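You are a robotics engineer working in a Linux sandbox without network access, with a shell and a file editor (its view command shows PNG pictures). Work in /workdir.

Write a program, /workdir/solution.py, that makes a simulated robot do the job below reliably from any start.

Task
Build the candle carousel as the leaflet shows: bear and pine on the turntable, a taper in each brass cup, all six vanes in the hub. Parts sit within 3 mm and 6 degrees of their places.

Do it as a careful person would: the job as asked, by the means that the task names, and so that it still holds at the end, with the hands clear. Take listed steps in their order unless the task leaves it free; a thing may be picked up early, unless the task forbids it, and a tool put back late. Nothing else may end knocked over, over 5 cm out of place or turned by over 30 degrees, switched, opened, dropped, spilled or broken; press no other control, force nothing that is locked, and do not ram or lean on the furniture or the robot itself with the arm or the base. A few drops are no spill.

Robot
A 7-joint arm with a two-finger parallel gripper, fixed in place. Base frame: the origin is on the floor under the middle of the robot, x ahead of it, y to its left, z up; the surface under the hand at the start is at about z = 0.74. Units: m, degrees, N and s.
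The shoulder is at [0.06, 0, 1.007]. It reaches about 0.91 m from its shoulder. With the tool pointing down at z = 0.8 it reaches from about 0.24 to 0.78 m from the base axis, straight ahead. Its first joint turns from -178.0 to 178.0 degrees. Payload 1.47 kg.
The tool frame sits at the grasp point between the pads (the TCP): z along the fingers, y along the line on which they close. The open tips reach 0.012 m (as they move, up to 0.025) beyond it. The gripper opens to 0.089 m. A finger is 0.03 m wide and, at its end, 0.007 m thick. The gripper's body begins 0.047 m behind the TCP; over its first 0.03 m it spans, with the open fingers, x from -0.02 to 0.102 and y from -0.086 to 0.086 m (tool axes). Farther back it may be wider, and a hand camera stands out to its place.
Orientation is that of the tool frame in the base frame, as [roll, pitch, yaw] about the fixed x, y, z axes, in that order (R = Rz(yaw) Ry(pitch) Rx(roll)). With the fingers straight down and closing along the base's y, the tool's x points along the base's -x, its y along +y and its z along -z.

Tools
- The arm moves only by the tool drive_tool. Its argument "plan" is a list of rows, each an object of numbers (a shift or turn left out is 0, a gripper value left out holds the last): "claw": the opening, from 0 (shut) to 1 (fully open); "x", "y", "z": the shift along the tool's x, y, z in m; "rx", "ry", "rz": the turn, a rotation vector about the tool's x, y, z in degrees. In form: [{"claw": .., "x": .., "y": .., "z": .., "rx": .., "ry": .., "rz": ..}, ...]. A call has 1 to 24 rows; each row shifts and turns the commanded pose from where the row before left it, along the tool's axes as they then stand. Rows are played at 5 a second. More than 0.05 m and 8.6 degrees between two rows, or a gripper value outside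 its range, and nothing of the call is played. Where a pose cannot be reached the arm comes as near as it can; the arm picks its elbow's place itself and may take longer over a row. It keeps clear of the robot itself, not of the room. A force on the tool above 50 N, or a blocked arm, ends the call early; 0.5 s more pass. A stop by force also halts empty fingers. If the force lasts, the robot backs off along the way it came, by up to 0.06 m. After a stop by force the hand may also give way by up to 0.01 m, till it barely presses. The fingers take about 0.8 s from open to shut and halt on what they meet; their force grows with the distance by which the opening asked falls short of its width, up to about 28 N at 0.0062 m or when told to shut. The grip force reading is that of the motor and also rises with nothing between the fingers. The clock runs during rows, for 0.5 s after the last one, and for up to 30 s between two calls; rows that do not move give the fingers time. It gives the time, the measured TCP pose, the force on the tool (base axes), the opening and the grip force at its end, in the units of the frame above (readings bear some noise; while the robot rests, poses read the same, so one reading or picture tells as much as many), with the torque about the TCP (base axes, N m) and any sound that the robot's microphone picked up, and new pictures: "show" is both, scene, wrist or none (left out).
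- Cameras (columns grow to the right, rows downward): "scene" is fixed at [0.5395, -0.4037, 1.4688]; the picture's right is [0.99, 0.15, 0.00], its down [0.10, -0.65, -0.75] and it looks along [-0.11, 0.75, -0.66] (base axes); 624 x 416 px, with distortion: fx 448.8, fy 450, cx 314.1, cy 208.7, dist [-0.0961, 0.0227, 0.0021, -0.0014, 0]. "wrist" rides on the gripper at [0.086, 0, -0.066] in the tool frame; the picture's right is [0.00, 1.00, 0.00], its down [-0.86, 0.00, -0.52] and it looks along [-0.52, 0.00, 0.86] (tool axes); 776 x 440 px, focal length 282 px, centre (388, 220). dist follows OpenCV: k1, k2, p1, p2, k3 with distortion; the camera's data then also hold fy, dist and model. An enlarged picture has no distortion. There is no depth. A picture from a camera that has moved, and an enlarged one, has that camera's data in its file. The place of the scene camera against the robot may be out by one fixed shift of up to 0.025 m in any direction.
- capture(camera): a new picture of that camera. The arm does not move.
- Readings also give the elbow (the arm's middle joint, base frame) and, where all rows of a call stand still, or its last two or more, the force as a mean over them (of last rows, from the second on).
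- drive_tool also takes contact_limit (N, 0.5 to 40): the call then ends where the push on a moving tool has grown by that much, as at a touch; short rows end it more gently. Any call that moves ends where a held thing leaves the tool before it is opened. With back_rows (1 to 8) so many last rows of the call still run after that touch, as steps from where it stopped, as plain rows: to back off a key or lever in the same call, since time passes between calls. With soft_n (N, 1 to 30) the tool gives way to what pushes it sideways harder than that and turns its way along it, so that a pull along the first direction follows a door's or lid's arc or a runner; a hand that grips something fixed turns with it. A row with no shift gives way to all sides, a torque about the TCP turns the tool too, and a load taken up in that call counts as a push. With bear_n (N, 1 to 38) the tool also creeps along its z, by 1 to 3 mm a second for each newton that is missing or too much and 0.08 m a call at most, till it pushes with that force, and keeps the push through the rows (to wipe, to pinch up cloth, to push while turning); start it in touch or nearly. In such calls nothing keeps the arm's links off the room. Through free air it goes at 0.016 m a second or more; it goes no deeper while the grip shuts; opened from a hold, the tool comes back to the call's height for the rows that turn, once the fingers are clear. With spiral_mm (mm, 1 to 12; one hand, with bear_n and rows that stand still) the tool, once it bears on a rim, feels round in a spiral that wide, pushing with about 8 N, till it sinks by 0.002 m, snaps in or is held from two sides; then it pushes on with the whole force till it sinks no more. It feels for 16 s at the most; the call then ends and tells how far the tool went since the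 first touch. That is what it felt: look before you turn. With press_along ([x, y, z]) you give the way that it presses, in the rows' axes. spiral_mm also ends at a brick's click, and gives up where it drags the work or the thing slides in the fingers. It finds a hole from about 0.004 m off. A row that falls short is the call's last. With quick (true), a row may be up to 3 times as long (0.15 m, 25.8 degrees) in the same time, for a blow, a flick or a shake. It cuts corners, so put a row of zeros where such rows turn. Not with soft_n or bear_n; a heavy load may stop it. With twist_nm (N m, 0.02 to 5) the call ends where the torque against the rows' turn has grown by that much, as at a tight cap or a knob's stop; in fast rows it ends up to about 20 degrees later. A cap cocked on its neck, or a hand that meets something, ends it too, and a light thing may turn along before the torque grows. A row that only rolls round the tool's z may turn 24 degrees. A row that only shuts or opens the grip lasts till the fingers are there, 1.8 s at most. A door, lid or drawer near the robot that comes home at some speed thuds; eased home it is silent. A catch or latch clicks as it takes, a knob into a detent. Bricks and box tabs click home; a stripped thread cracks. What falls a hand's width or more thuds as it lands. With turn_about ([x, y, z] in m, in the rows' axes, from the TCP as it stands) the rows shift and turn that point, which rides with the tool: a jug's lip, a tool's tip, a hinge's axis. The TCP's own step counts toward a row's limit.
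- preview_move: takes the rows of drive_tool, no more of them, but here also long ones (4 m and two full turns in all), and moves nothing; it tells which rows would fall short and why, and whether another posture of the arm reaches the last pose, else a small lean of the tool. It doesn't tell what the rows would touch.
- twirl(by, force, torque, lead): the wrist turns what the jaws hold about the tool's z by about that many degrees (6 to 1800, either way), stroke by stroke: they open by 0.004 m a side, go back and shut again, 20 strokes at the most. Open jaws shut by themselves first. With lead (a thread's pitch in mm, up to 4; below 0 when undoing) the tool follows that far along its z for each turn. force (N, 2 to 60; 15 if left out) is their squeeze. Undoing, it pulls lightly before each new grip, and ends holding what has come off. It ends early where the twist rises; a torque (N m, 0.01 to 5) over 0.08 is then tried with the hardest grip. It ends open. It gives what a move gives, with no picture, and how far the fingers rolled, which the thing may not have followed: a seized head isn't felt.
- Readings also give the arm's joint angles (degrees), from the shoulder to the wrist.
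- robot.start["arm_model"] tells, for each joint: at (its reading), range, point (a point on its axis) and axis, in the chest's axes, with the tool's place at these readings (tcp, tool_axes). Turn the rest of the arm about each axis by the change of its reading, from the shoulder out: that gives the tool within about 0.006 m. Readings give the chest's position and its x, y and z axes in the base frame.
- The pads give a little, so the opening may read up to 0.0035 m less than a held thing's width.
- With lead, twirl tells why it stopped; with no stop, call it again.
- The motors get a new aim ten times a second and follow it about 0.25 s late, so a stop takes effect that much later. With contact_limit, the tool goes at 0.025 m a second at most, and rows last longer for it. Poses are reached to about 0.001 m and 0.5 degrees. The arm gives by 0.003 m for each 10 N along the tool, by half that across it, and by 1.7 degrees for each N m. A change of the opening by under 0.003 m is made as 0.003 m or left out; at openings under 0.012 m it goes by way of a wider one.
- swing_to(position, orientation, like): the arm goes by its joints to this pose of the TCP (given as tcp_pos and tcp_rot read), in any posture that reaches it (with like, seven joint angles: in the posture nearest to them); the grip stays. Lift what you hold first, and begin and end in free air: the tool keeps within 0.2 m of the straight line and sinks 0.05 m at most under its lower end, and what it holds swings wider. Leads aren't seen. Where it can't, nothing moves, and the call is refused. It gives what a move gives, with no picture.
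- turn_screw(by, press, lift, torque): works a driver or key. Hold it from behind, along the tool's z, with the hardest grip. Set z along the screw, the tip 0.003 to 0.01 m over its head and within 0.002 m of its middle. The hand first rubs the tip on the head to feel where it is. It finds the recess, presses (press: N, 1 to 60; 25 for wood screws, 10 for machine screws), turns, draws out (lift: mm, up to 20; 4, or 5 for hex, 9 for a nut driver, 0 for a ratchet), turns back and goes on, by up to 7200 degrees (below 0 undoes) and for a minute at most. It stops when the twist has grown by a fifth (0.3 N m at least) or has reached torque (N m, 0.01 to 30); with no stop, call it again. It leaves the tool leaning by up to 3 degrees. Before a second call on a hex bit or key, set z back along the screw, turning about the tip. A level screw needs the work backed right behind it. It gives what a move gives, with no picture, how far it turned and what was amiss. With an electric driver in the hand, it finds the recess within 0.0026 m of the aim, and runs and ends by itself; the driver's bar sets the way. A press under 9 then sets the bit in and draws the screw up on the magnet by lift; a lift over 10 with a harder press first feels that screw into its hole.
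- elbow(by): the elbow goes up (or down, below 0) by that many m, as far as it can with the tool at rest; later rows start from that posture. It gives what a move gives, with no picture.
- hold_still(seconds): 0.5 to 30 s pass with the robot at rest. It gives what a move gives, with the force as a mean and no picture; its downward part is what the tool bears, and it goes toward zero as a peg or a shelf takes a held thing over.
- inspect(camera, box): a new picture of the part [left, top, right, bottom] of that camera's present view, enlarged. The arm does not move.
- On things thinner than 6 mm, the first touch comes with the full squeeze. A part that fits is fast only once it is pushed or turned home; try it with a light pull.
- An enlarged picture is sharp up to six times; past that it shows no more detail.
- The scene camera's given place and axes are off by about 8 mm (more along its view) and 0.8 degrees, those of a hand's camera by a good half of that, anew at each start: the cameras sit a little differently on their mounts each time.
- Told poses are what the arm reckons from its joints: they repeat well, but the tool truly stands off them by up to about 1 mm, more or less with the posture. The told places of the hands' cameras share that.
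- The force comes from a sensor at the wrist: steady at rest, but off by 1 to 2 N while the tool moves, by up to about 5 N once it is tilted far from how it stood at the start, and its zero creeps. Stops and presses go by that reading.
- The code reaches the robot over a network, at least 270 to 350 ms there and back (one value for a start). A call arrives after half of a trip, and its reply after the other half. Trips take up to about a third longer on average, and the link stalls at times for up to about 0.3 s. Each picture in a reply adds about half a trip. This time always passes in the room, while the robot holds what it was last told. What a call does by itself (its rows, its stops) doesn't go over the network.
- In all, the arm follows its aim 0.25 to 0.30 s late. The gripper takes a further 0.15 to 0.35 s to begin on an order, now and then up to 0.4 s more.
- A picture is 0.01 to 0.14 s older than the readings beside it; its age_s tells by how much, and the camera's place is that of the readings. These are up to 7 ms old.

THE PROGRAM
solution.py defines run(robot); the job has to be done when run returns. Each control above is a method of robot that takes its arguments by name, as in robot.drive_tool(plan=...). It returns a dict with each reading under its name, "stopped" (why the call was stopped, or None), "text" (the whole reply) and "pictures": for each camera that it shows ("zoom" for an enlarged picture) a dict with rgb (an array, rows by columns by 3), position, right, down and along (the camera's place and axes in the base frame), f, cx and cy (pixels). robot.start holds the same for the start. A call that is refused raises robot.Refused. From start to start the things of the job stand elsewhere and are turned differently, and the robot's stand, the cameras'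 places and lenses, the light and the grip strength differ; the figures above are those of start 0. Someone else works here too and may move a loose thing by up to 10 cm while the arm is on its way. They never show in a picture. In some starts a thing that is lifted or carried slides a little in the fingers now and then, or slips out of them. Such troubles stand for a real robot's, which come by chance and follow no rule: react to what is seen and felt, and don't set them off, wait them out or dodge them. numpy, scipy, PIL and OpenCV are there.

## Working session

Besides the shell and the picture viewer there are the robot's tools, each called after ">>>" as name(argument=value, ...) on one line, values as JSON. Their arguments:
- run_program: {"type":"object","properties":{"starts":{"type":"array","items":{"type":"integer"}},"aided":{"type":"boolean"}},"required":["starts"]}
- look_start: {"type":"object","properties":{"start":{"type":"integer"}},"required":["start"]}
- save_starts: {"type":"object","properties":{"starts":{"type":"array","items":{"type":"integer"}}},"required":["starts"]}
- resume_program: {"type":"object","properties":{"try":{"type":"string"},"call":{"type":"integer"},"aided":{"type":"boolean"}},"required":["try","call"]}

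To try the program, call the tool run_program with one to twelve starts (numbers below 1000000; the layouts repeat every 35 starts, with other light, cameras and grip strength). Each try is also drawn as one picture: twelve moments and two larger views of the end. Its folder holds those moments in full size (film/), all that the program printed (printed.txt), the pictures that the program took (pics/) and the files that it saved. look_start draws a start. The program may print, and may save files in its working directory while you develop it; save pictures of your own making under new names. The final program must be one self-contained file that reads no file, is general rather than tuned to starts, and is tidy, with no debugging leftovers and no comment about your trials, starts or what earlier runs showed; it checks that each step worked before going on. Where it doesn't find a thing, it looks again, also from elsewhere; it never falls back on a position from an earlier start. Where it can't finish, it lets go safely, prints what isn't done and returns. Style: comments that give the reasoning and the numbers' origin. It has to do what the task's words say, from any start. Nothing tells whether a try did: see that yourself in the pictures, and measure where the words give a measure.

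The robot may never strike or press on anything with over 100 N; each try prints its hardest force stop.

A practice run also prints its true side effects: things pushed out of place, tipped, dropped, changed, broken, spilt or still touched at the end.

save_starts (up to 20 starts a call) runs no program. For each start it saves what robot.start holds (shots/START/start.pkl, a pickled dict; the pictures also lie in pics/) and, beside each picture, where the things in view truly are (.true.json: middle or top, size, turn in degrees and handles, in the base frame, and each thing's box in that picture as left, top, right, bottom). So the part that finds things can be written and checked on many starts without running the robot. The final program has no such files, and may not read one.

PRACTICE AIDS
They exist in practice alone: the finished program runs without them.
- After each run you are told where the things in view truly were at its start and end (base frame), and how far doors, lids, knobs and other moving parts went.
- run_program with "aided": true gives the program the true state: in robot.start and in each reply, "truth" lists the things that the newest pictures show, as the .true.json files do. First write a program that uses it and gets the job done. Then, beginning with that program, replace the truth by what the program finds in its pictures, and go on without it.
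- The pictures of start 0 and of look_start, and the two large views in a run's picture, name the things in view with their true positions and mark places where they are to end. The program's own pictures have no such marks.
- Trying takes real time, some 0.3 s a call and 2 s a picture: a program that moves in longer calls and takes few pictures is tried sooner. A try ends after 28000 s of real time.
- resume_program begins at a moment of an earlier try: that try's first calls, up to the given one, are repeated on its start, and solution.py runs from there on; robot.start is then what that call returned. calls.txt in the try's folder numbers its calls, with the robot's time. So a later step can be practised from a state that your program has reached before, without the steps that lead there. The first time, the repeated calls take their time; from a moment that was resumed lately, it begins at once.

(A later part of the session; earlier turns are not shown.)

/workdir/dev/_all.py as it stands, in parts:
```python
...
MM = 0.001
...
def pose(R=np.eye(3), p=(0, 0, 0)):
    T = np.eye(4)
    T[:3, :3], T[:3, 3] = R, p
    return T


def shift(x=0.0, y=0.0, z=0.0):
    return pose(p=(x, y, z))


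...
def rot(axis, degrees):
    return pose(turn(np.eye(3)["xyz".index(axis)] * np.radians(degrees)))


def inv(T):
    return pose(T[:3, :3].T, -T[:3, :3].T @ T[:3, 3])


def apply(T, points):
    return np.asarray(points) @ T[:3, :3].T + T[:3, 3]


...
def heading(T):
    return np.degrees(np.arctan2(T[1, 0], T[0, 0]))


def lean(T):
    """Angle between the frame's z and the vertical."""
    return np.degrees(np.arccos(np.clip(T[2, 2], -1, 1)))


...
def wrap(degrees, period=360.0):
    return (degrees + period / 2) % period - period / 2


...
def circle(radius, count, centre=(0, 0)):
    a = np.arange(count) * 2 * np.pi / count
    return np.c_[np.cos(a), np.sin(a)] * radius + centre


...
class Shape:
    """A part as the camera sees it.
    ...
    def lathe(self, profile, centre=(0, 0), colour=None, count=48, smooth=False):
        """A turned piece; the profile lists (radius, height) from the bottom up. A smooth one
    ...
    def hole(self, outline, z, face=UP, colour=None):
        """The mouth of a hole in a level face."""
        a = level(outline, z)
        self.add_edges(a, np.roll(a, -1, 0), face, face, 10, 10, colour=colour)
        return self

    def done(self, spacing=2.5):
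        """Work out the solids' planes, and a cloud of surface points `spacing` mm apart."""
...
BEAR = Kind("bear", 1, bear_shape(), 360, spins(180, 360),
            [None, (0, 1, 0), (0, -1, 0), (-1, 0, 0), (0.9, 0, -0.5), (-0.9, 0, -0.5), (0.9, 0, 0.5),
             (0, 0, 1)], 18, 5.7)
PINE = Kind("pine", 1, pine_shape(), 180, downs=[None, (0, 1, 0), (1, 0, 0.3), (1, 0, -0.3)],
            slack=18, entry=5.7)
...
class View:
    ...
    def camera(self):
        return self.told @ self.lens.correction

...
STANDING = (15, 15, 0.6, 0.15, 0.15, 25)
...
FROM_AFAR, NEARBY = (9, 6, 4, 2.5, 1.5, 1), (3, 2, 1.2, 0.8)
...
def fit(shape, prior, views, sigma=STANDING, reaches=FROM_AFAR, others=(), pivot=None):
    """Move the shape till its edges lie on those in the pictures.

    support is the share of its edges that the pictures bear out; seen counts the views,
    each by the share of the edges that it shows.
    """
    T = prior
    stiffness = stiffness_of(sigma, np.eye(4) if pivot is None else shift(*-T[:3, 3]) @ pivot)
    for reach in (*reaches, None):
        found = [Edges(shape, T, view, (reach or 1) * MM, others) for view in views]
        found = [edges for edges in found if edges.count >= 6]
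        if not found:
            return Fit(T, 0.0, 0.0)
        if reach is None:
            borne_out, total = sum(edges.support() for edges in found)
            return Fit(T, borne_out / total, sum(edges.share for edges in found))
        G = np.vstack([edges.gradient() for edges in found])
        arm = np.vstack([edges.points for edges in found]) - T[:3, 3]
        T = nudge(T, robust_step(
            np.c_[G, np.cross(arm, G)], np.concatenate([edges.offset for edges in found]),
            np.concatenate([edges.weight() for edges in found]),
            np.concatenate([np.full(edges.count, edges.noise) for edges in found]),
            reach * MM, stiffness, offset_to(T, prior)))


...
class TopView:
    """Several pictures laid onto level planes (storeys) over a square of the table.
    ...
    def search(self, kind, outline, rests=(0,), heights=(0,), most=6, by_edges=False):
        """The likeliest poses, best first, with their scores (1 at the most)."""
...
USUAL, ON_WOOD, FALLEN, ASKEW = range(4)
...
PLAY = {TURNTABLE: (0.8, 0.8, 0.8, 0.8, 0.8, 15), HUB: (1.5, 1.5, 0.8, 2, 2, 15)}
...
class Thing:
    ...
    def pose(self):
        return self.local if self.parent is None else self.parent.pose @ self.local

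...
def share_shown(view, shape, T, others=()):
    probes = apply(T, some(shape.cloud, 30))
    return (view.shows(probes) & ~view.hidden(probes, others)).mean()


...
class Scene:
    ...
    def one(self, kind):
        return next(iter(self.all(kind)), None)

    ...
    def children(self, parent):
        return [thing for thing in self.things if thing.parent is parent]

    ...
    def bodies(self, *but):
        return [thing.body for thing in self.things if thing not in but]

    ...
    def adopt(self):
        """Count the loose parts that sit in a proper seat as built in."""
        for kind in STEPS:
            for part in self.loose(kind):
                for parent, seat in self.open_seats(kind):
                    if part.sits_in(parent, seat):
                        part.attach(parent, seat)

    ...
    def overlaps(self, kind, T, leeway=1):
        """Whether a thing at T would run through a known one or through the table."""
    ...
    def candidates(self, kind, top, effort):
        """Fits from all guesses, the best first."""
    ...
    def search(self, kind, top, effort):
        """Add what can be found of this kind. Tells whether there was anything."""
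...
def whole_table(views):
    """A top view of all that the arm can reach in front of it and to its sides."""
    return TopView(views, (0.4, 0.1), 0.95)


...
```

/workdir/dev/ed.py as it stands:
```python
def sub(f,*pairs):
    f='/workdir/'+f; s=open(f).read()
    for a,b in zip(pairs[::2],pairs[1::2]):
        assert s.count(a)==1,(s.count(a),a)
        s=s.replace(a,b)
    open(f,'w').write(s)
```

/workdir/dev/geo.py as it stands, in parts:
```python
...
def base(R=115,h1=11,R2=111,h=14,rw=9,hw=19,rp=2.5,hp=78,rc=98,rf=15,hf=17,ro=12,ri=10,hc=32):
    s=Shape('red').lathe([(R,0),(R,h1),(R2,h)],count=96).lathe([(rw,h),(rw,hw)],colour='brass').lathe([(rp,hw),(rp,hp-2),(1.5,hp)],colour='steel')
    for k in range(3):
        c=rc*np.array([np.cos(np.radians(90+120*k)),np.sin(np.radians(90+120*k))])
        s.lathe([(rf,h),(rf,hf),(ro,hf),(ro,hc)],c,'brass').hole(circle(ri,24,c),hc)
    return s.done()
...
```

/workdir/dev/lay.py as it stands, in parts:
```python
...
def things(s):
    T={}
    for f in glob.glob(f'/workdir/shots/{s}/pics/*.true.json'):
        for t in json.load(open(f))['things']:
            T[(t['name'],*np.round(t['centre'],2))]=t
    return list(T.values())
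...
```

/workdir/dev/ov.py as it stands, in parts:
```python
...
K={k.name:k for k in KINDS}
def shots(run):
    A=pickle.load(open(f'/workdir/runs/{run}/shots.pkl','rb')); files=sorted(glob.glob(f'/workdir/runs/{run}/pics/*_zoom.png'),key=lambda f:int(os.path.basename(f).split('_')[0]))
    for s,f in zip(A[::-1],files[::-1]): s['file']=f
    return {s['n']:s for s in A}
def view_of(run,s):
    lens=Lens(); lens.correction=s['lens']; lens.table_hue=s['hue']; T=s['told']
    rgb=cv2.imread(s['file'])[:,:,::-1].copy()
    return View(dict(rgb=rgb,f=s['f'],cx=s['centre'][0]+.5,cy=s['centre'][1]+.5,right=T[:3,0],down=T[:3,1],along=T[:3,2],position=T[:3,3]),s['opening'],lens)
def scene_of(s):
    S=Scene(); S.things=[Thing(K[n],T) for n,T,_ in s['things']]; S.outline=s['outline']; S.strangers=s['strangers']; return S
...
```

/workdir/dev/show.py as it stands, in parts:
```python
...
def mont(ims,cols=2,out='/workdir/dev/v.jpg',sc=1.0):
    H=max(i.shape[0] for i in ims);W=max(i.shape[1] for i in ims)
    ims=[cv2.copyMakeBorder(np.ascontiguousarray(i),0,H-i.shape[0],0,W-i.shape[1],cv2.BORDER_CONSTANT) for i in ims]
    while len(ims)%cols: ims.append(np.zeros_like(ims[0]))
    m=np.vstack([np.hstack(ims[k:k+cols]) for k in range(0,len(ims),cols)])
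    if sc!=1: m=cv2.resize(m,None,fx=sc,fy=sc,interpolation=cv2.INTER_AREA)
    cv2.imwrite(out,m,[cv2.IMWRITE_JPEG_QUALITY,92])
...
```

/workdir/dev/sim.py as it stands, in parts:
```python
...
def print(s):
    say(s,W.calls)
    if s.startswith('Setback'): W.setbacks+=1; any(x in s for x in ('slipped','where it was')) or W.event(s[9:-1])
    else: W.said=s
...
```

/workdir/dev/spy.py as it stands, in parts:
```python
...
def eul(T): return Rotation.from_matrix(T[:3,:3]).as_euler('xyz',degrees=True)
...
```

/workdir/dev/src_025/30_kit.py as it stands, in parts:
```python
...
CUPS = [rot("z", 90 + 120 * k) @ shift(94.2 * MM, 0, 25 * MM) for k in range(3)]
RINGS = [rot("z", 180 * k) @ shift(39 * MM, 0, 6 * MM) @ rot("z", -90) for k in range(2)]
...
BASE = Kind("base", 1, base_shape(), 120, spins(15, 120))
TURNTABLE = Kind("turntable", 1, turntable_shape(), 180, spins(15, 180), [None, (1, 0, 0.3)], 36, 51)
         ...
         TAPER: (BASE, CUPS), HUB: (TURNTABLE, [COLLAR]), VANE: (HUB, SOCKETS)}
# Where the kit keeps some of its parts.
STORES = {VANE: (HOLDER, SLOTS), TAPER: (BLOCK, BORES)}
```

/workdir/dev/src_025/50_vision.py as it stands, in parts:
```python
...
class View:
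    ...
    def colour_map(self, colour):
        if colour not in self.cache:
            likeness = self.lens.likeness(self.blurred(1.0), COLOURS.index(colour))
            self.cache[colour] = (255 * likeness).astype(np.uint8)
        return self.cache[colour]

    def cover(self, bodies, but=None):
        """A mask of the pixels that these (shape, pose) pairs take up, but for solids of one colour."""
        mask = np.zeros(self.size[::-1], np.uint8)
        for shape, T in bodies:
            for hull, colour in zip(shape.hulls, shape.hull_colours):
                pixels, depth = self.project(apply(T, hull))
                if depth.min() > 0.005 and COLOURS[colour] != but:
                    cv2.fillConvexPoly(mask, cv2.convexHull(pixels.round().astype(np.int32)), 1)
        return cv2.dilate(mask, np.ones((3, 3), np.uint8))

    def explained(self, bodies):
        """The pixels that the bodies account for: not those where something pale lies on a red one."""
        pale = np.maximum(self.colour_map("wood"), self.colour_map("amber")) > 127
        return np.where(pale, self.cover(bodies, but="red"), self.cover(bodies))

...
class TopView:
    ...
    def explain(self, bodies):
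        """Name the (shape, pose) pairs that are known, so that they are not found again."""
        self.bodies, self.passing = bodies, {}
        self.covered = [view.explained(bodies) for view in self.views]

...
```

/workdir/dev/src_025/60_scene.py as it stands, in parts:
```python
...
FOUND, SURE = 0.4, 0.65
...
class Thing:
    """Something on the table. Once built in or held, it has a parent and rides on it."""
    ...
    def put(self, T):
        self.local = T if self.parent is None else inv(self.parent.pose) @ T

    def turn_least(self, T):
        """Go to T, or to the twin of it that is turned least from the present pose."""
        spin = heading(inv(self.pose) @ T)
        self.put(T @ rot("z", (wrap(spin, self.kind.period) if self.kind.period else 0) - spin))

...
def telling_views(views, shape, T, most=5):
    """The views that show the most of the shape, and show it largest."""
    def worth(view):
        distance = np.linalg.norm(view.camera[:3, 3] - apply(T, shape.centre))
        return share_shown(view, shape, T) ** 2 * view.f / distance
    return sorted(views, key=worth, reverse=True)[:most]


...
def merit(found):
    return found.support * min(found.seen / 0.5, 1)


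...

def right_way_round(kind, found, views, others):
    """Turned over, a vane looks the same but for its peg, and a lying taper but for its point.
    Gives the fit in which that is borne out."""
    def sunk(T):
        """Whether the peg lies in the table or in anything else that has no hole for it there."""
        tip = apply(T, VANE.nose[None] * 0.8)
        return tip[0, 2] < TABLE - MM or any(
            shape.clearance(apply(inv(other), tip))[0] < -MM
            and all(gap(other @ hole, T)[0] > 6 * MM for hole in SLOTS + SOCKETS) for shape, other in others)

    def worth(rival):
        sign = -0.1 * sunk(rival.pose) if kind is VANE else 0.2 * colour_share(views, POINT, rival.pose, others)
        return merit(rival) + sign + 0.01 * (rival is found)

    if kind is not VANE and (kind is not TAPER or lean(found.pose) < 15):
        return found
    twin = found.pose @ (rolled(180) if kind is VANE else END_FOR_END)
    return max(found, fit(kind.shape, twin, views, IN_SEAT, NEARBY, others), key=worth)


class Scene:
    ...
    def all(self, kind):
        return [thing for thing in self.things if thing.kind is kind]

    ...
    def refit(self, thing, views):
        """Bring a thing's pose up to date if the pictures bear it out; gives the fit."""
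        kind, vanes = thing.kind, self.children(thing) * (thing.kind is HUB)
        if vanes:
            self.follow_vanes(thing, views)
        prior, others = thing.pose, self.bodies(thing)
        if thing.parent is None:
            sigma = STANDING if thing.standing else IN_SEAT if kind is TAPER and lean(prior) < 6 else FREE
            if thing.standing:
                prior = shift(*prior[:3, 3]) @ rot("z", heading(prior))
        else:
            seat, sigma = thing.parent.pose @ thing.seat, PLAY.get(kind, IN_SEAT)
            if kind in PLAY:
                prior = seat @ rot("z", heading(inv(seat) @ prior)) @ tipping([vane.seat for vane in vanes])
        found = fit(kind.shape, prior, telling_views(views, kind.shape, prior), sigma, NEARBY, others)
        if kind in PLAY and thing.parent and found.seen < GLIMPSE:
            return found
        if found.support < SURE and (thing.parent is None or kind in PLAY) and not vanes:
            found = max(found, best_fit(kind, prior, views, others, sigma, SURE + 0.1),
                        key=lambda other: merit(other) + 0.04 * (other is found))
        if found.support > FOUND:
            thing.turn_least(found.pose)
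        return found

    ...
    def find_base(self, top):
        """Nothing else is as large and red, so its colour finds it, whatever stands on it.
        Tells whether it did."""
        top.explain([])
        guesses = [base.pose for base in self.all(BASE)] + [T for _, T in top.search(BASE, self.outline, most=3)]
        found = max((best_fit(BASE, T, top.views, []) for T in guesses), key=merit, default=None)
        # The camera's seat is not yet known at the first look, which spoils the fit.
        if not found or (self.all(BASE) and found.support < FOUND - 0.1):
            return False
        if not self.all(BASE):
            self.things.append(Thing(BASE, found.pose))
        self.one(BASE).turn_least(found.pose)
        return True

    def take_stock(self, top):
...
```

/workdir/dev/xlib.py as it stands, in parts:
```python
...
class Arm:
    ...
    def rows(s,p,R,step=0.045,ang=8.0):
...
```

View /workdir/dev/v.jpg

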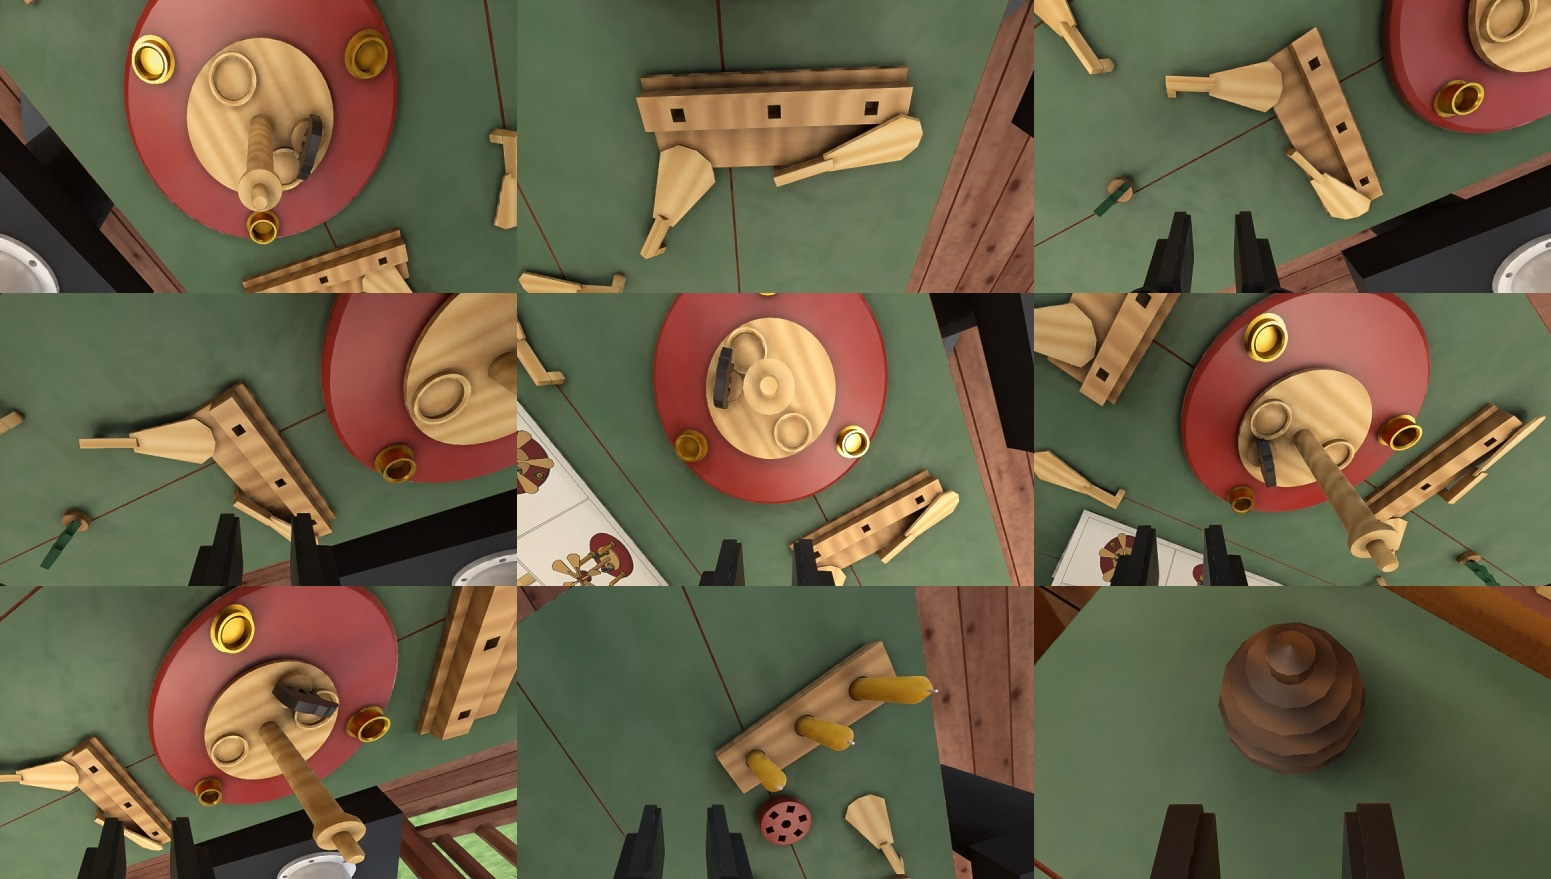

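```bash
cd /workdir; sed -n '1,/^class View/p' src/50_vision.py; grep -n 'COLOURS =\|DARK =' -B2 -A3 src/*.py; grep -n 'explain' src/*.py; cat dev/rb.py; cat dev/reg.py
```

```text
# ---------------------------------------------------------------------------
# Pictures, and fitting a shape's edges to them
# ---------------------------------------------------------------------------

# Each colour's range in log(red / green), log(blue / green) and log(green), counted from the
# table's own green: that takes out the camera's colour cast and most of its exposure.
HUES = {"table": ((-0.13, 0.16), (-0.15, 0.10), (-1.6, 0.8)),
        "wood": ((0.22, 0.75), (-0.52, 0.00), (-1.6, 9)),
        "red": ((0.50, 9), (-0.05, 9), (-9, 9)),
        "amber": ((0.10, 1.10), (-9, -0.45), (-9, 9)),
        "green": ((-9, -0.11), (-9, 0.2), (-9, 0.6)),
        "black": ((0.08, 0.44), (0.00, 0.60), (-9, -0.05)),
        "white": ((0.10, 0.33), (0.07, 0.32), (0.0, 9)),
        "steel": ((-9, 9), (-9, 9), (-9, 9))}
# These show no edge against the black fingers.
DARK = [COLOURS.index("green"), COLOURS.index("black")]
HUE_RANGES = np.array([HUES[name] for name in COLOURS], np.float32)


def hues(rgb):
    logs = np.log(np.maximum(rgb, 0) + np.float32(6))
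    return np.stack([logs[..., 0] - logs[..., 1], logs[..., 2] - logs[..., 1], logs[..., 1]], -1)


class Lens:
    """What is learnt about the hand camera: its true seat, and how it shows the table."""

    def __init__(self):
        self.correction, self.table_hue = np.eye(4), np.zeros(3, np.float32)

    def learn_hue(self, views):
        samples = np.vstack([hues(view.blurred(1.0)[::4, ::4]).reshape(-1, 3) for view in views])
        self.table_hue = np.median(samples[(samples[:, :2] < -0.05).all(1)], axis=0)

    def likeness(self, rgb, colour):
        """From 0 to 1: how well the pixels match the colour (an index, or one for each row)."""
        hue, ranges = hues(rgb) - self.table_hue, HUE_RANGES[colour]
        inside = np.minimum(hue - ranges[..., 0], ranges[..., 1] - hue) / (0.08, 0.08, 0.3)
        return np.clip(inside.min(-1) + 0.5, 0, 1).astype(np.float32)


@functools.lru_cache(64)
def hand_shape(opening_mm):
    """The part of the hand that its camera can see, a little enlarged away from the grip."""
    boxes = hand_boxes(opening_mm * MM)[:6] + MM * np.array([(-0.7, 0, 0), (0.7, 0.7, 0.7)])
    boxes[:, 0, 2] = np.maximum(boxes[:, 0, 2], -70 * MM)
    boxes[3:5, 0, 1] = min(opening_mm / 2, 8) * MM  # it sees through between the links
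    shape = Shape("black")
    for corners in box_corners(boxes):
        shape.add_solid(corners / MM)
    return shape.done(0)


def hidden(points, eye, bodies):
    behind = np.zeros(len(points), bool)
    for shape, T in bodies:
        behind |= shape.hides(apply(inv(T), points), apply(inv(T), eye))
    return behind


class View:
src/20_shape.py-5-# ---------------------------------------------------------------------------
src/20_shape.py-6-
src/20_shape.py:7:COLOURS = ("table", "wood", "red", "amber", "green", "black", "white", "steel")
src/20_shape.py-8-
src/20_shape.py-9-
src/20_shape.py-10-def circle(radius, count, centre=(0, 0)):
--
src/50_vision.py-16-        "steel": ((-9, 9), (-9, 9), (-9, 9))}
src/50_vision.py-17-# These show no edge against the black fingers.
src/50_vision.py:18:DARK = [COLOURS.index("green"), COLOURS.index("black")]
src/50_vision.py-19-HUE_RANGES = np.array([HUES[name] for name in COLOURS], np.float32)
src/50_vision.py-20-
src/50_vision.py-21-
src/30_kit.py:159:# In the order of the search: what is easy to tell comes first, and then explains the rest.
src/50_vision.py:112:    def explained(self, bodies):
src/50_vision.py:385:        self.explain([])
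src/50_vision.py:387:    def explain(self, bodies):
src/50_vision.py:390:        self.covered = [view.explained(bodies) for view in self.views]
src/50_vision.py:423:        """Edges that no known thing explains: complex numbers with their normals' doubled angles."""
src/60_scene.py:299:        top.explain([])
src/60_scene.py:320:        top.explain(self.bodies())
src/60_scene.py:355:        top.explain(self.bodies())
src/60_scene.py:391:        # Doubtful finds wait until the sure ones have explained their part of the pictures.
from ov import *
def builder_at(run,n):
    A=shots(run); s=A[max(k for k in A if k<=n)]
    st=pickle.load(open(f"/workdir/shots/{int(run.split('start')[1])%35}/start.pkl",'rb')); st.setdefault('stopped',None)
    class R: start=st
    B=Builder(R); S=scene_of(s); B.scene.things,B.scene.outline,B.scene.strangers=S.things,S.outline,S.strangers; B.scene.adopt(); B.arm.joints=s['joints']
    return B
# reg.py run.. : the first take_stock of those runs with the present code, against what the run found
from ov import *
for run in sys.argv[1:]:
    A=shots(run); ns=sorted(A); whole=list(itertools.takewhile(lambda n:A[n]['f']<300,ns))
    after=next(A[n] for n in ns if len(A[n]['things'])>3)
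    first=next(A[n] for n in ns if len(A[n]['things'])>3 and n>after['n']+8)
    views=[view_of(run,dict(A[n],lens=after['lens'],hue=after['hue'])) for n in whole]
    old=scene_of(after); S=Scene(); S.outline=old.outline; S.things=old.all(BASE)
    t0=time.time(); top=whole_table(views); S.take_stock(top); S.find_strangers(top)
    lost=[t.kind.name for t in old.things if not any(alike(t.kind,t.pose,u.pose,.008,15) for u in S.all(t.kind))]
    new=[(t.kind.name,(t.centre*1e3).round().tolist()) for t in S.things if not any(alike(t.kind,t.pose,u.pose,.008,15) for u in old.all(t.kind))]
    print(run,len(old.things),len(S.things),'lost',lost,'new',new,'strangers',len(old.strangers)//10,len(S.strangers)//10,'hunch',[(k.name,round(f.support,2)) for k,f in S.hunches.items() if k in S.missing()],f'{time.time()-t0:.0f}s',flush=True)
```

```bash
cd /workdir; sed -n '/^class Shape/,$p' src/20_shape.py | head -150; sed -n 1,22p src/30_kit.py
```

```text
class Shape:
    """A part as the camera sees it.

    An edge is a row of: both ends, the normals of its two faces, the widths of
    these faces, whether it only shows as an outline (the side of something
    round) and its colour.
    """

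    def __init__(self, colour):
        self.colour = colour
        self.rows, self.hulls, self.hull_colours = [], [], []

    def add_edges(self, a, b, n1, n2, w1, w2, soft=False, colour=None, frame=np.eye(4)):
        one = np.ones((len(a), 1))
        R = frame[:3, :3].T
        self.rows.append(np.hstack([
            apply(frame, a * MM), apply(frame, b * MM), one * n1 @ R, one * n2 @ R,
            one * np.reshape(w1, (-1, 1)) * MM, one * np.reshape(w2, (-1, 1)) * MM,
            one * soft, one * COLOURS.index(colour or self.colour)]))

    def add_solid(self, points, colour=None, frame=np.eye(4)):
        self.hulls.append(apply(frame, np.array(points, float) * MM))
        self.hull_colours.append(COLOURS.index(colour or self.colour))
        return self

    def prism(self, outline, z0, z1, colour=None, frame=np.eye(4)):
        """An anticlockwise outline drawn out from z0 to z1."""
        a = np.array(outline, float)
        b = np.roll(a, -1, 0)
        length = np.linalg.norm(b - a, axis=1)
        side = level(unit(b - a)[:, ::-1] * (1, -1), 0)
        across = np.ptp(a, axis=0).min()
        for z, face in ((z0, -UP), (z1, UP)):
            self.add_edges(level(a, z), level(b, z), side, face, z1 - z0, across,
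                           colour=colour, frame=frame)
        self.add_edges(level(a, z0), level(a, z1), side, np.roll(side, 1, 0), length,
                       np.roll(length, 1), colour=colour, frame=frame)
        for piece in convex_pieces(a):
            self.add_solid(np.r_[level(piece, z0), level(piece, z1)], colour, frame)
        return self

    def lathe(self, profile, centre=(0, 0), colour=None, count=48, smooth=False):
        """A turned piece; the profile lists (radius, height) from the bottom up. A smooth one
        shows only its outline."""
        p = np.array([(0, profile[0][1]), *profile, (0, profile[-1][1])], float)
        length = np.linalg.norm(np.diff(p, axis=0), axis=1)
        slope = unit(np.diff(p, axis=0))
        out = unit(circle(1, count) + np.roll(circle(1, count), -1, 0))
        normals = [level(out * dz, -dr) for dr, dz in slope]
        rings = [level(circle(r, count, centre), z) for r, z in p]
        for i in range(1, len(p) - 1):
            self.add_edges(rings[i], np.roll(rings[i], -1, 0), normals[i - 1], normals[i],
                           length[i - 1], length[i], smooth, colour)
            if p[i + 1, 1] > p[i, 1]:
                self.add_edges(rings[i], rings[i + 1], normals[i], np.roll(normals[i], 1, 0),
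                               length[i], length[i], True, colour)
                self.add_solid(np.r_[rings[i][::3], rings[i + 1][::3]], colour)
        return self

    def hole(self, outline, z, face=UP, colour=None):
        """The mouth of a hole in a level face."""
        a = level(outline, z)
        self.add_edges(a, np.roll(a, -1, 0), face, face, 10, 10, colour=colour)
        return self

    def done(self, spacing=2.5):
        """Work out the solids' planes, and a cloud of surface points `spacing` mm apart."""
        self.edges = np.vstack(self.rows) if self.rows else np.zeros((0, 16))
        hulls = [ConvexHull(points) for points in self.hulls]
        planes = [np.unique(hull.equations.round(6), axis=0) for hull in hulls]
        self.planes = np.vstack(planes)
        self.first_plane = np.cumsum([0] + [len(p) for p in planes[:-1]])
        self.corners = np.vstack(self.hulls)
        self.centre = (self.corners.min(0) + self.corners.max(0)) / 2
        self.radius = np.linalg.norm(self.corners - self.centre, axis=1).max()
        if spacing:
            skins = [skin(hull, spacing * MM) for hull in hulls]
            middles, counts = [s.mean(0) for s in skins], [len(s) for s in skins]
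            self.mass_centre = np.average([(s.min(0) + s.max(0)) / 2 for s in skins], axis=0,
                                          weights=[hull.volume for hull in hulls])
            self.cloud = np.vstack(skins)
            self.core = 0.6 * self.cloud + 0.4 * np.repeat(middles, counts, axis=0)
            self.cloud_colours = np.repeat(self.hull_colours, counts)
        return self

    def resting(self, down):
        """The stable pose on a level surface in which `down` points most nearly down."""
        hull = ConvexHull(self.corners)
        normals, heights = hull.equations[:, :3], -hull.equations @ np.r_[self.mass_centre, 1]
        # A face is stable where the foot of the centre of mass lies within the hull.
        feet = self.mass_centre + normals * heights[:, None]
        stable = (feet @ normals.T + hull.equations[:, 3]).max(1) < 0.01 * MM
        face = np.argmax(np.where(stable, normals @ down, -9))
        axis = unit(np.cross(normals[face], -UP) + (1e-9, 0, 0))
        R = turn(axis * np.arccos(np.clip(-normals[face, 2], -1, 1)))
        return pose(R, (0, 0, -hull.equations[face, 3]))

    def hides(self, points, eye):
        """Which points (own frame) lie behind or within this shape, seen from the eye."""
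        reach = np.linalg.norm(eye - points, axis=1)
        ray = (eye - points) / reach[:, None]
        hidden = np.zeros(len(points), bool)
        near = np.linalg.norm(np.cross(self.centre - points, ray), axis=1) < self.radius
        # The solids are shrunk by 0.1 mm, so that an edge is not hidden by its own faces.
        height = points[near] @ self.planes[:, :3].T + self.planes[:, 3] + 0.1 * MM
        rate = ray[near] @ self.planes[:, :3].T
        t = -height / np.where(np.abs(rate) < 1e-9, 1e-9, rate)
        enter = np.maximum.reduceat(np.where(rate < -1e-9, t, 0), self.first_plane, axis=1)
        leave = np.minimum.reduceat(np.where(rate >= -1e-9, t, 9), self.first_plane, axis=1)
        hidden[near] = (np.maximum(enter, 0) < np.minimum(leave, reach[near, None])).any(1)
        return hidden

    def clearance(self, points):
        """A lower bound of each point's distance (own frame); below 0 within."""
        height = points @ self.planes[:, :3].T + self.planes[:, 3]
        return np.maximum.reduceat(height, self.first_plane, axis=1).min(1)


# ---------------------------------------------------------------------------
# The kit: sizes in mm, measured on the parts; z is up as they are built in
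# ---------------------------------------------------------------------------

TABLE = 0.74                # the work surface, as given with the robot
UPRIGHT = rot("x", 90)      # stands an outline up in the x-z plane
CUPS = [rot("z", 90 + 120 * k) @ shift(94.2 * MM, 0, 25 * MM) for k in range(3)]
RINGS = [rot("z", 180 * k) @ shift(39 * MM, 0, 6 * MM) @ rot("z", -90) for k in range(2)]
SOCKETS = [rot("z", 60 * k) @ shift(19.1 * MM, 0, 18 * MM) for k in range(6)]
WASHER = shift(z=28 * MM)   # where the turntable sits on the base
COLLAR = shift(z=135 * MM)  # where the hub sits on the turntable
BORES = [shift(55 * MM * k, 0, 6 * MM) for k in (-1, 0, 1)]
SLOTS = [shift(-12.8 * MM, 65 * MM * k, 24.7 * MM) @ rot("y", 5) for k in (-1, 0, 1)]


def base_shape():
    shape = Shape("red").lathe([(115, 0), (115, 16), (110, 22)], count=96)
    shape.lathe([(11, 22), (11, 28)], colour="amber")
    shape.lathe([(3, 28), (3, 77), (1.5, 79)], colour="steel")
    for cup in CUPS:
```

```bash
cd /workdir; dev/py - <<'EOF'
from ed import sub
sub('src/30_kit.py',
'''def base_shape():
    shape = Shape("red").lathe([(115, 0), (115, 16), (110, 22)], count=96)
    shape.lathe([(11, 22), (11, 28)], colour="amber")
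    shape.lathe([(3, 28), (3, 77), (1.5, 79)], colour="steel")
    for cup in CUPS:
        centre = cup[:2, 3] / MM
        shape.lathe([(16, 22), (16, 23), (13, 23), (13, 40)], centre, "amber")
        shape.hole(circle(11.1, 24, centre), 40, colour="amber")
    return shape.done(4)


def turntable_shape():
    shape = Shape("wood").lathe([(60, 0), (60, 6), (9, 6), (9, 123.1), (13, 130.4), (13, 135),
                                 (5, 135), (5, 149.1), (3.8, 151)])
    for ring in RINGS:
        centre = ring[:2, 3] / MM
        shape.lathe([(17.1, 6), (17.1, 11.7)], centre).hole(circle(15.3, 24, centre), 11.7)
    return shape.done()
''','''def with_cups(shape):
    for cup in CUPS:
        centre = cup[:2, 3] / MM
        shape.lathe([(16, 22), (16, 23), (13, 23), (13, 40)], centre, "amber")
        shape.hole(circle(11.1, 24, centre), 40, colour="amber")
    return shape.done(4)


def base_shape():
    shape = Shape("red").lathe([(115, 0), (115, 16), (110, 22)], count=96)
    shape.lathe([(11, 22), (11, 28)], colour="amber")
    return with_cups(shape.lathe([(3, 28), (3, 77), (1.5, 79)], colour="steel"))


def with_rings(shape):
    for ring in RINGS:
        centre = ring[:2, 3] / MM
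        shape.lathe([(17.1, 6), (17.1, 11.7)], centre).hole(circle(15.3, 24, centre), 11.7)
    return shape.done()


def turntable_shape():
    return with_rings(Shape("wood").lathe([(60, 0), (60, 6), (9, 6), (9, 123.1), (13, 130.4), (13, 135),
                                           (5, 135), (5, 149.1), (3.8, 151)]))
''',
'''# Where the kit keeps some of its parts.
''','''# All that tells the heading of the two large round things.
MARKS = {BASE: with_cups(Shape("amber")), TURNTABLE: with_rings(Shape("wood"))}
# Where the kit keeps some of its parts.
''')
EOF
cat > dev/mk1.py <<'EOF'
# statistics of the marks' support at right and wrong headings
from ov import *
rng=np.random.default_rng(0); rows=[]
runs=sorted(sum((glob.glob(f'/workdir/runs/{b}_*') for b in ('020','022','023','026')),[]))
for d in runs:
    run=d.split('/')[-1]; L=list(shots(run).values())
    for i in rng.permutation(len(L)-1)[:22]:
        s,nx=L[i],L[i+1]
        if len(s['things'])<5: continue
        S=scene_of(nx); v=None
        for kind in MARKS:
            th=S.one(kind); t=[t for t in s['truth'] if kind.name in t['name']]
            if not th or not t or abs(wrap(heading(th.pose)-t[0]['yaw'],kind.period))>3 or np.linalg.norm(th.centre[:2]-t[0]['centre'][:2])>.003: continue
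            if v is None:
                v=view_of(run,s)
                if s['load']: v.own.append((K[s['load'][0]].shape,v.tool@s['load'][1]))
            if share_shown(v,kind.shape,th.pose)<.03: continue
            others=S.bodies(th); sg=STANDING if kind is BASE else PLAY[kind]
            for ang in (0,rng.uniform(25,kind.period-25)):
                F=fit(kind.shape,th.pose@rot('z',ang),[v],sg,FROM_AFAR if ang else NEARBY,others)
                o=[(kind.shape,F.pose),*others]
                sh=share_shown(v,MARKS[kind],F.pose,o); m=fit(MARKS[kind],F.pose,[v],reaches=(),others=o)
                rows.append((kind is BASE,abs(wrap(heading(inv(th.pose)@F.pose),kind.period)),sh,m.support,m.seen,F.support,v.f/np.linalg.norm(v.camera[:3,3]-th.centre)*1e-3,int(run.split('start')[1]),s['n']))
R=np.array(rows,float); np.save('/workdir/dev/mk1.npy',R)
for b in (1,0):
  for name,sel in (('right',R[:,1]<4),('wrong',R[:,1]>12)):
    for lo,hi in ((0.01,.08),(.08,.2),(.2,1)):
        X=R[(R[:,0]==b)&sel&(R[:,2]>lo)&(R[:,2]<=hi)&(R[:,4]>0)]
        if len(X): print('base' if b else 'tt',name,lo,hi,len(X),np.percentile(X[:,3],[0,2,10,50,90,98,100]).round(2))
EOF
time OMP_NUM_THREADS=1 dev/py mk1.py
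```

```text
base right 0.01 0.08 51 [0.1 0.3 0.3 0.5 0.7 0.8 0.9]
base right 0.08 0.2 128 [0.3 0.3 0.4 0.5 0.7 0.8 0.8]
base right 0.2 1 317 [0.2 0.3 0.4 0.6 0.7 0.8 0.8]
base wrong 0.01 0.08 40 [0.  0.  0.  0.  0.1 0.1 0.2]
base wrong 0.08 0.2 121 [0.  0.  0.  0.  0.1 0.2 0.3]
base wrong 0.2 1 334 [0.  0.  0.  0.  0.1 0.1 0.1]
tt right 0.01 0.08 73 [0.4 0.4 0.5 0.6 0.8 0.8 0.8]
tt right 0.08 0.2 173 [0.3 0.4 0.5 0.6 0.7 0.8 0.9]
tt right 0.2 1 139 [0.3 0.4 0.5 0.6 0.7 0.7 0.8]
tt wrong 0.01 0.08 29 [0.  0.  0.1 0.2 0.3 0.4 0.5]
tt wrong 0.08 0.2 86 [0.  0.1 0.1 0.1 0.3 0.4 0.4]
tt wrong 0.2 1 286 [0.  0.1 0.1 0.1 0.2 0.3 0.4]
real	2m8.559s
user	1m37.925s
sys	0m1.661s
```

```bash
cd /workdir; dev/py - <<'EOF'
from ed import sub
sub('src/60_scene.py',
'''def right_way_round(kind, found, views, others):
''','''def best_heading(kind, found, views, others, sigma):
    """A picture with few of its marks in it suits a round thing at any heading, so another one
    is only taken where the marks are plainly seen."""
    def evidence(rival):
        # Marks that are there have over 0.3 of their edges borne out; wood grain gives less.
        marks, hiding = MARKS[kind], [(kind.shape, rival.pose), *others]
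        return sum(share_shown(view, marks, rival.pose, hiding)
                   * (fit(marks, rival.pose, [view], reaches=(), others=hiding).support - 0.3) for view in views)

    views = telling_views(views, kind.shape, found.pose)
    if found.support > SURE and evidence(found) > -0.01:
        return found
    same, *turned = (fit(kind.shape, found.pose @ doubt, views, sigma, others=others) for doubt in kind.doubts)
    found = same if merit(same) > merit(found) + 0.04 else found
    rival = max(same, *turned, key=evidence)
    return rival if evidence(rival) > max(evidence(found), 0) + 0.025 else found


def right_way_round(kind, found, views, others):
''',
'''        if found.support < SURE and (thing.parent is None or kind in PLAY) and not vanes:
''','''        if kind in MARKS:
            found = best_heading(kind, found, views, others, sigma)
        elif found.support < SURE and (thing.parent is None or kind in PLAY) and not vanes:
''',
'''        if not self.all(BASE):
            self.things.append(Thing(BASE, found.pose))
        self.one(BASE).turn_least(found.pose)
        return True
''','''        for base in self.all(BASE):
            base.put(shift(*(found.pose - base.pose)[:3, 3]) @ base.pose)
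            self.refit(base, top.views)
        if not self.all(BASE):
            self.things.append(Thing(BASE, found.pose))
        return True
''',
'''        top.explain(self.bodies())
        finds =''','''        top.explain(self.bodies(), dark_too=kind in (BEAR, PINE))
        finds =''')
sub('src/50_vision.py',
'''    def cover(self, bodies, but=None):
        """A mask of the pixels that these (shape, pose) pairs take up, but for solids of one colour."""
''','''    def cover(self, bodies, but=()):
        """A mask of the pixels that these (shape, pose) pairs take up, but for solids of some colours."""
''',
'''COLOURS[colour] != but:''','''COLOURS[colour] not in but:''',
'''    def explained(self, bodies):
        """The pixels that the bodies account for: not those where something pale lies on a red one."""
        pale = np.maximum(self.colour_map("wood"), self.colour_map("amber")) > 127
        return np.where(pale, self.cover(bodies, but="red"), self.cover(bodies))
''','''    def explained(self, bodies, dark_too):
        """The pixels that the bodies account for: not those where something pale lies on a red one
        nor, if asked, those where something dark lies on a red or wooden one."""
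        mask = self.cover(bodies)
        for on_top, beneath in [(("wood", "amber"), ("red",)), (("black", "green"), ("red", "wood"))][:1 + dark_too]:
            mask = np.where(np.maximum(*map(self.colour_map, on_top)) > 127, self.cover(bodies, beneath), mask)
        return mask
''',
'''    def explain(self, bodies):
''','''    def explain(self, bodies, dark_too=False):
''',
'''view.explained(bodies) for''','''view.explained(bodies, dark_too) for''')
EOF
grep -n 'def spins' -A4 src/*.py; grep -n 'but=' src/*.py; cat dev/lib.py | head -20; grep -n 'best_fit\|def refit\|find_base' dev/sim.py
```

```text
src/30_kit.py:110:def spins(step, period):
src/30_kit.py-111-    return [rot("z", angle) for angle in range(0, period, step)]
src/30_kit.py-112-
src/30_kit.py-113-
src/30_kit.py-114-class Kind:
src/50_vision.py:102:    def cover(self, bodies, but=()):
import glob,os
_src=''.join(open(f).read() for f in sorted(glob.glob('/workdir/src/*.py')))
open('/workdir/dev/_all.py','w').write(_src)
exec(compile(_src,'/workdir/dev/_all.py','exec'))
import pickle,time,sys,json
sys.path.insert(0,'/workdir/dev')
from show import mont
np.set_printoptions(precision=1,suppress=True,linewidth=170)
def overlay(v,bodies,im=None,others=()):
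    im=v.rgb[:,:,::-1].copy() if im is None else im
    for sh,T in bodies:
        e=Edges(sh,T,v,0.001,others)
        if e.count:
            for p,s in zip(e.pixels,e.outline): cv2.circle(im,(int(p[0]*16),int(p[1]*16)),12,(255,0,255) if s else (255,255,0),-1,cv2.LINE_AA,4)
    return im
def eul(T): return Rotation.from_matrix(T[:3,:3]).as_euler('xyz',degrees=True)
NAMES={'base':'base','turntable':'turntable','bear':'bear','pine':'pine','taper':'taper','hub':'hub','vane':'carousel vane','candle block':'block','vane holder':'holder','leaflet':'leaflet'}
def versus(kind,T,tr):
    P=apply(T,kind.shape.corners); c=apply(T,kind.shape.centre if kind is not LEAFLET else (0,0,.133))
    t=[t for t in tr if NAMES[kind.name] in t['name']]
```

```bash
cd /workdir; cat > dev/mk2.py <<'EOF'
from ov import *
def scene_full(s):
    S=scene_of(s); S.adopt(); return S
def vw(run,s):
    v=view_of(run,s)
    if s['load']: v.own.append((K[s['load'][0]].shape,v.tool@s['load'][1]))
    return v
run='026_start249'; A=shots(run)
S=scene_full(A[157]); tt=S.one(TURNTABLE); h=heading(tt.pose); F=S.refit(tt,[vw(run,A[157]),vw(run,A[161])]); print('tt turned',heading(tt.pose)-h,F.support)
for n in (195,199,203):
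    S=scene_full(A[195]); b=S.one(BASE); h=heading(b.pose); F=S.refit(b,[vw(run,A[n])]); print(n,'base turned',heading(b.pose)-h,F.support)
for ns in ((318,321,325),(289,291,294),[n for n in A if 268<=n<=286]):
    S=scene_full(A[ns[-1]]); S.things=[t for t in S.things if t.kind is not BEAR]; V=[vw(run,A[n]) for n in ns]
    top=TopView(V,S.one(BASE).centre,.2) if len(ns)==3 else whole_table(V)
    for e in (USUAL,ON_WOOD,FALLEN,ASKEW):
        if S.search(BEAR,top,e): print(ns,e,(S.one(BEAR).centre*1e3),eul(S.one(BEAR).pose)); break
    else: print(ns,'not found',S.hunches.get(BEAR))
rng=np.random.default_rng(1); rows=[]
runs=sorted(sum((glob.glob(f'/workdir/runs/{b}_*') for b in ('020','021','022','023','026')),[]))
for d in runs:
    run=d.split('/')[-1]; L=list(shots(run).values())
    for i in rng.permutation(len(L)-1)[:10]:
        s,nx=L[i],L[i+1]
        if len(s['things'])<5: continue
        v=None
        for kind in MARKS:
          for ang in (0,rng.uniform(25,kind.period-25)):
            S=scene_full(nx); th=S.one(kind); t=[t for t in s['truth'] if kind.name in t['name']]
            if not th or not t or abs(wrap(heading(th.pose)-t[0]['yaw'],kind.period))>3 or np.linalg.norm(th.centre[:2]-t[0]['centre'][:2])>.003: break
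            v=v or vw(run,s)
            if share_shown(v,kind.shape,th.pose)<.03: break
            sh=share_shown(v,MARKS[kind],th.pose,S.bodies()); T0=th.pose
            kids=[(k,k.pose) for k in S.children(th)]; th.put(th.pose@rot('z',ang))
            for k,T in kids: k.put(T)
            F=S.refit(th,[v]); e=abs(wrap(heading(inv(T0)@th.pose),kind.period))
            rows.append((kind is BASE,ang>0,sh,e,abs(wrap(heading(inv(T0)@th.pose)-ang,kind.period))))
            if e>5 and (not ang or rows[-1][4]>12): print(run,s['n'],kind.name,'from',round(ang),'to',round(e),'share',round(sh,2),flush=True)
R=np.array(rows,float)
for b in (1,0):
    for w in (0,1):
        print('base' if b else 'tt','wrong' if w else 'right',[(lo,int(((X:=R[(R[:,0]==b)&(R[:,1]==w)&(R[:,2]>=lo)&(R[:,2]<hi)])[:,3]<5).sum()),len(X)) for lo,hi in ((0,.05),(.05,.15),(.15,1))])
EOF
time OMP_NUM_THREADS=1 dev/py mk2.py
```

```text
tt turned 1.3083462717805787 0.6968021661576889
195 base turned -0.15216696749816805 0.55178409482055
199 base turned -0.22335262205037054 0.9312912263846338
203 base turned 0.2255171467204562 0.9472621648705711
(318, 321, 325) not found Fit(pose=array([[-0.7,  0.8, -0. ,  0.4],
       [-0.8, -0.7, -0. , -0. ],
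       [-0. , -0. ,  1. ,  0.8],
       [ 0. ,  0. ,  0. ,  1. ]]), support=np.float64(0.5438954330396261), seen=np.float64(2.295130897099401))
(289, 291, 294) not found Fit(pose=array([[-0.6,  0.8, -0. ,  0.4],
       [-0.8, -0.6,  0. , -0. ],
       [ 0. ,  0. ,  1. ,  0.8],
       [ 0. ,  0. ,  0. ,  1. ]]), support=np.float64(0.5500795606662068), seen=np.float64(2.29336222102922))
[268, 270, 272, 274, 276, 278, 280, 282, 284, 286] not found Fit(pose=array([[ 0.5, -0. , -0.8,  0.8],
       [-0.6,  0.7, -0.4, -0.1],
       [ 0.6,  0.7,  0.4,  0.8],
       [ 0. ,  0. ,  0. ,  1. ]]), support=np.float64(0.3508594409214271), seen=np.float64(0.7742673992673993))
020_start163 91 turntable from 137 to 5 share 0.47
022_start197 712 turntable from 145 to 7 share 0.3
023_start213 586 turntable from 55 to 21 share 0.2
base right [(0, 58, 58), (0.05, 45, 45), (0.15, 230, 230)]
base wrong [(0, 2, 58), (0.05, 19, 45), (0.15, 190, 230)]
tt right [(0, 58, 58), (0.05, 75, 75), (0.15, 140, 140)]
tt wrong [(0, 3, 58), (0.05, 27, 75), (0.15, 124, 140)]
real	8m11.250s
user	7m54.339s
sys	0m2.785s
```

```bash
cd /workdir; cat > dev/mk3.py <<'EOF'
from ov import *
def scene_full(s):
    S=scene_of(s); S.adopt(); return S
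run='026_start249'; A=shots(run)
for ns in ((318,321,325),(289,291,294)):
    S=scene_full(A[ns[-1]]); S.things=[t for t in S.things if t.kind is not BEAR]; V=[view_of(run,A[n]) for n in ns]
    top=TopView(V,S.one(BASE).centre,.2); print([t for t in A[ns[0]]['truth'] if 'bear' in t['name']][0]['centre'])
    for e in (FALLEN,ON_WOOD):
        top.explain(S.bodies(),True)
        f=top.search(BEAR,S.outline,range(8),MM*np.array([0,12,22,34]),16,e==ON_WOOD)
        print(e,[(round(sc,2),(apply(T,BEAR.shape.centre)*1e3).round().tolist(),round(lean(T)),S.overlaps(BEAR,T,2)) for sc,T in f[:6]])
        print('  ',[(round(F.support,2),round(F.seen,1),(apply(F.pose,BEAR.shape.centre)*1e3).round().tolist(),round(lean(F.pose))) for F in S.candidates(BEAR,top,e)[:4]])
ims=[]
for v in V: ims+= [v.rgb[:,:,::-1].copy(), np.dstack([v.colour_map('black'),255*v.explained(S.bodies(),True),0*v.colour_map('black')]).astype(np.uint8)]
mont([cv2.resize(i,None,fx=.6,fy=.6) for i in ims],2,'v.jpg')
EOF
OMP_NUM_THREADS=1 dev/py mk3.py; sed -n '/^def template/,/^class TopView/p' src/50_vision.py
```

```text
[0.435, -0.018, 0.796]
2 [(0.69, [424.0, -19.0, 784.0], 106, np.False_), (0.69, [428.0, -15.0, 784.0], 106, np.False_), (0.68, [228.0, -81.0, 784.0], 106, np.False_), (0.68, [228.0, 4.0, 750.0], 106, np.False_), (0.67, [230.0, 1.0, 762.0], 106, np.False_), (0.67, [431.0, -15.0, 772.0], 106, np.True_)]
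   [(np.float64(0.22), np.float64(2.0), [425.0, -17.0, 784.0], 119), (np.float64(0.21), np.float64(1.8), [437.0, -23.0, 784.0], 126), (np.float64(0.19), np.float64(2.0), [431.0, -28.0, 785.0], 115), (np.float64(0.17), np.float64(2.0), [429.0, -9.0, 784.0], 108)]
1 [(0.63, [435.0, -18.0, 796.0], 0, np.False_), (0.62, [547.0, -172.0, 775.0], 122, np.False_), (0.61, [219.0, 5.0, 785.0], 89, np.False_), (0.61, [440.0, -12.0, 796.0], 0, np.False_), (0.59, [229.0, -82.0, 800.0], 61, np.False_), (0.59, [560.0, -172.0, 763.0], 122, np.False_)]
   [(np.float64(0.54), np.float64(2.3), [434.0, -18.0, 796.0], 0), (np.float64(0.54), np.float64(2.3), [434.0, -18.0, 796.0], 0), (np.float64(0.23), np.float64(1.2), [251.0, 13.0, 803.0], 84), (np.float64(0.2), np.float64(0.7), [256.0, -66.0, 777.0], 84)]
[0.435, -0.018, 0.796]
2 [(0.65, [446.0, -12.0, 766.0], 61, np.True_), (0.64, [445.0, -11.0, 762.0], 0, np.True_), (0.64, [432.0, -28.0, 778.0], 61, np.False_), (0.63, [447.0, -10.0, 775.0], 89, np.False_), (0.63, [431.0, -12.0, 784.0], 106, np.False_), (0.63, [453.0, -3.0, 763.0], 122, np.True_)]
   [(np.float64(0.42), np.float64(2.2), [436.0, -18.0, 795.0], 63), (np.float64(0.42), np.float64(2.2), [434.0, -22.0, 793.0], 61), (np.float64(0.41), np.float64(2.0), [437.0, -17.0, 795.0], 89), (np.float64(0.35), np.float64(1.8), [430.0, -27.0, 785.0], 54)]
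1 [(0.66, [435.0, -18.0, 796.0], 0, np.False_), (0.64, [437.0, -17.0, 784.0], 0, np.False_), (0.62, [435.0, -20.0, 762.0], 175, np.True_), (0.61, [439.0, -14.0, 796.0], 0, np.False_), (0.6, [412.0, 129.0, 775.0], 122, np.False_), (0.59, [406.0, 141.0, 763.0], 122, np.False_)]
   [(np.float64(0.55), np.float64(2.3), [435.0, -18.0, 796.0], 1), (np.float64(0.52), np.float64(2.3), [435.0, -19.0, 796.0], 2), (np.float64(0.5), np.float64(2.3), [435.0, -19.0, 796.0], 4), (np.float64(0.38), np.float64(1.5), [436.0, -18.0, 795.0], 126)]
def template(kind, rest):
    """Points on and in the thing with their colours, points just outside its outline from
    above, and points of that outline with the doubled angles of their normals."""
    shape, T = kind.shape, kind.attitudes[rest]
    cloud = apply(T, shape.cloud)
    cell = max(CELL, shape.radius / 28)
    index = np.round(cloud[:, :2] / cell).astype(int)
    low = index.min(0) - 4
    top = np.full(index.max(0) - low + 5, -1)
    order = np.argsort(cloud[:, 2])
    top[tuple((index[order] - low).T)] = order
    filled = top >= 0
    inner = ndimage.binary_erosion(ndimage.binary_closing(filled))
    on, deep = some(top[inner & filled], 50), some(np.arange(len(cloud)), 30)
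    away, nearest = ndimage.distance_transform_edt(~filled, return_indices=True)
    ring = (away > 1) & (away <= 2)
    outside = np.c_[(np.argwhere(ring) + low) * cell, cloud[top[tuple(nearest[:, ring])], 2]]
    dx, dy = np.gradient(ndimage.gaussian_filter(filled * 1.0, 1.2))
    return Template(np.r_[cloud[on], apply(T, shape.core[deep])], shape.cloud_colours[np.r_[on, deep]],
                    some(outside, 45), some(cloud[top[filled & ~inner]], 70),
                    some(2 * np.arctan2(dy, dx)[filled & ~inner], 70))


class TopView:
```

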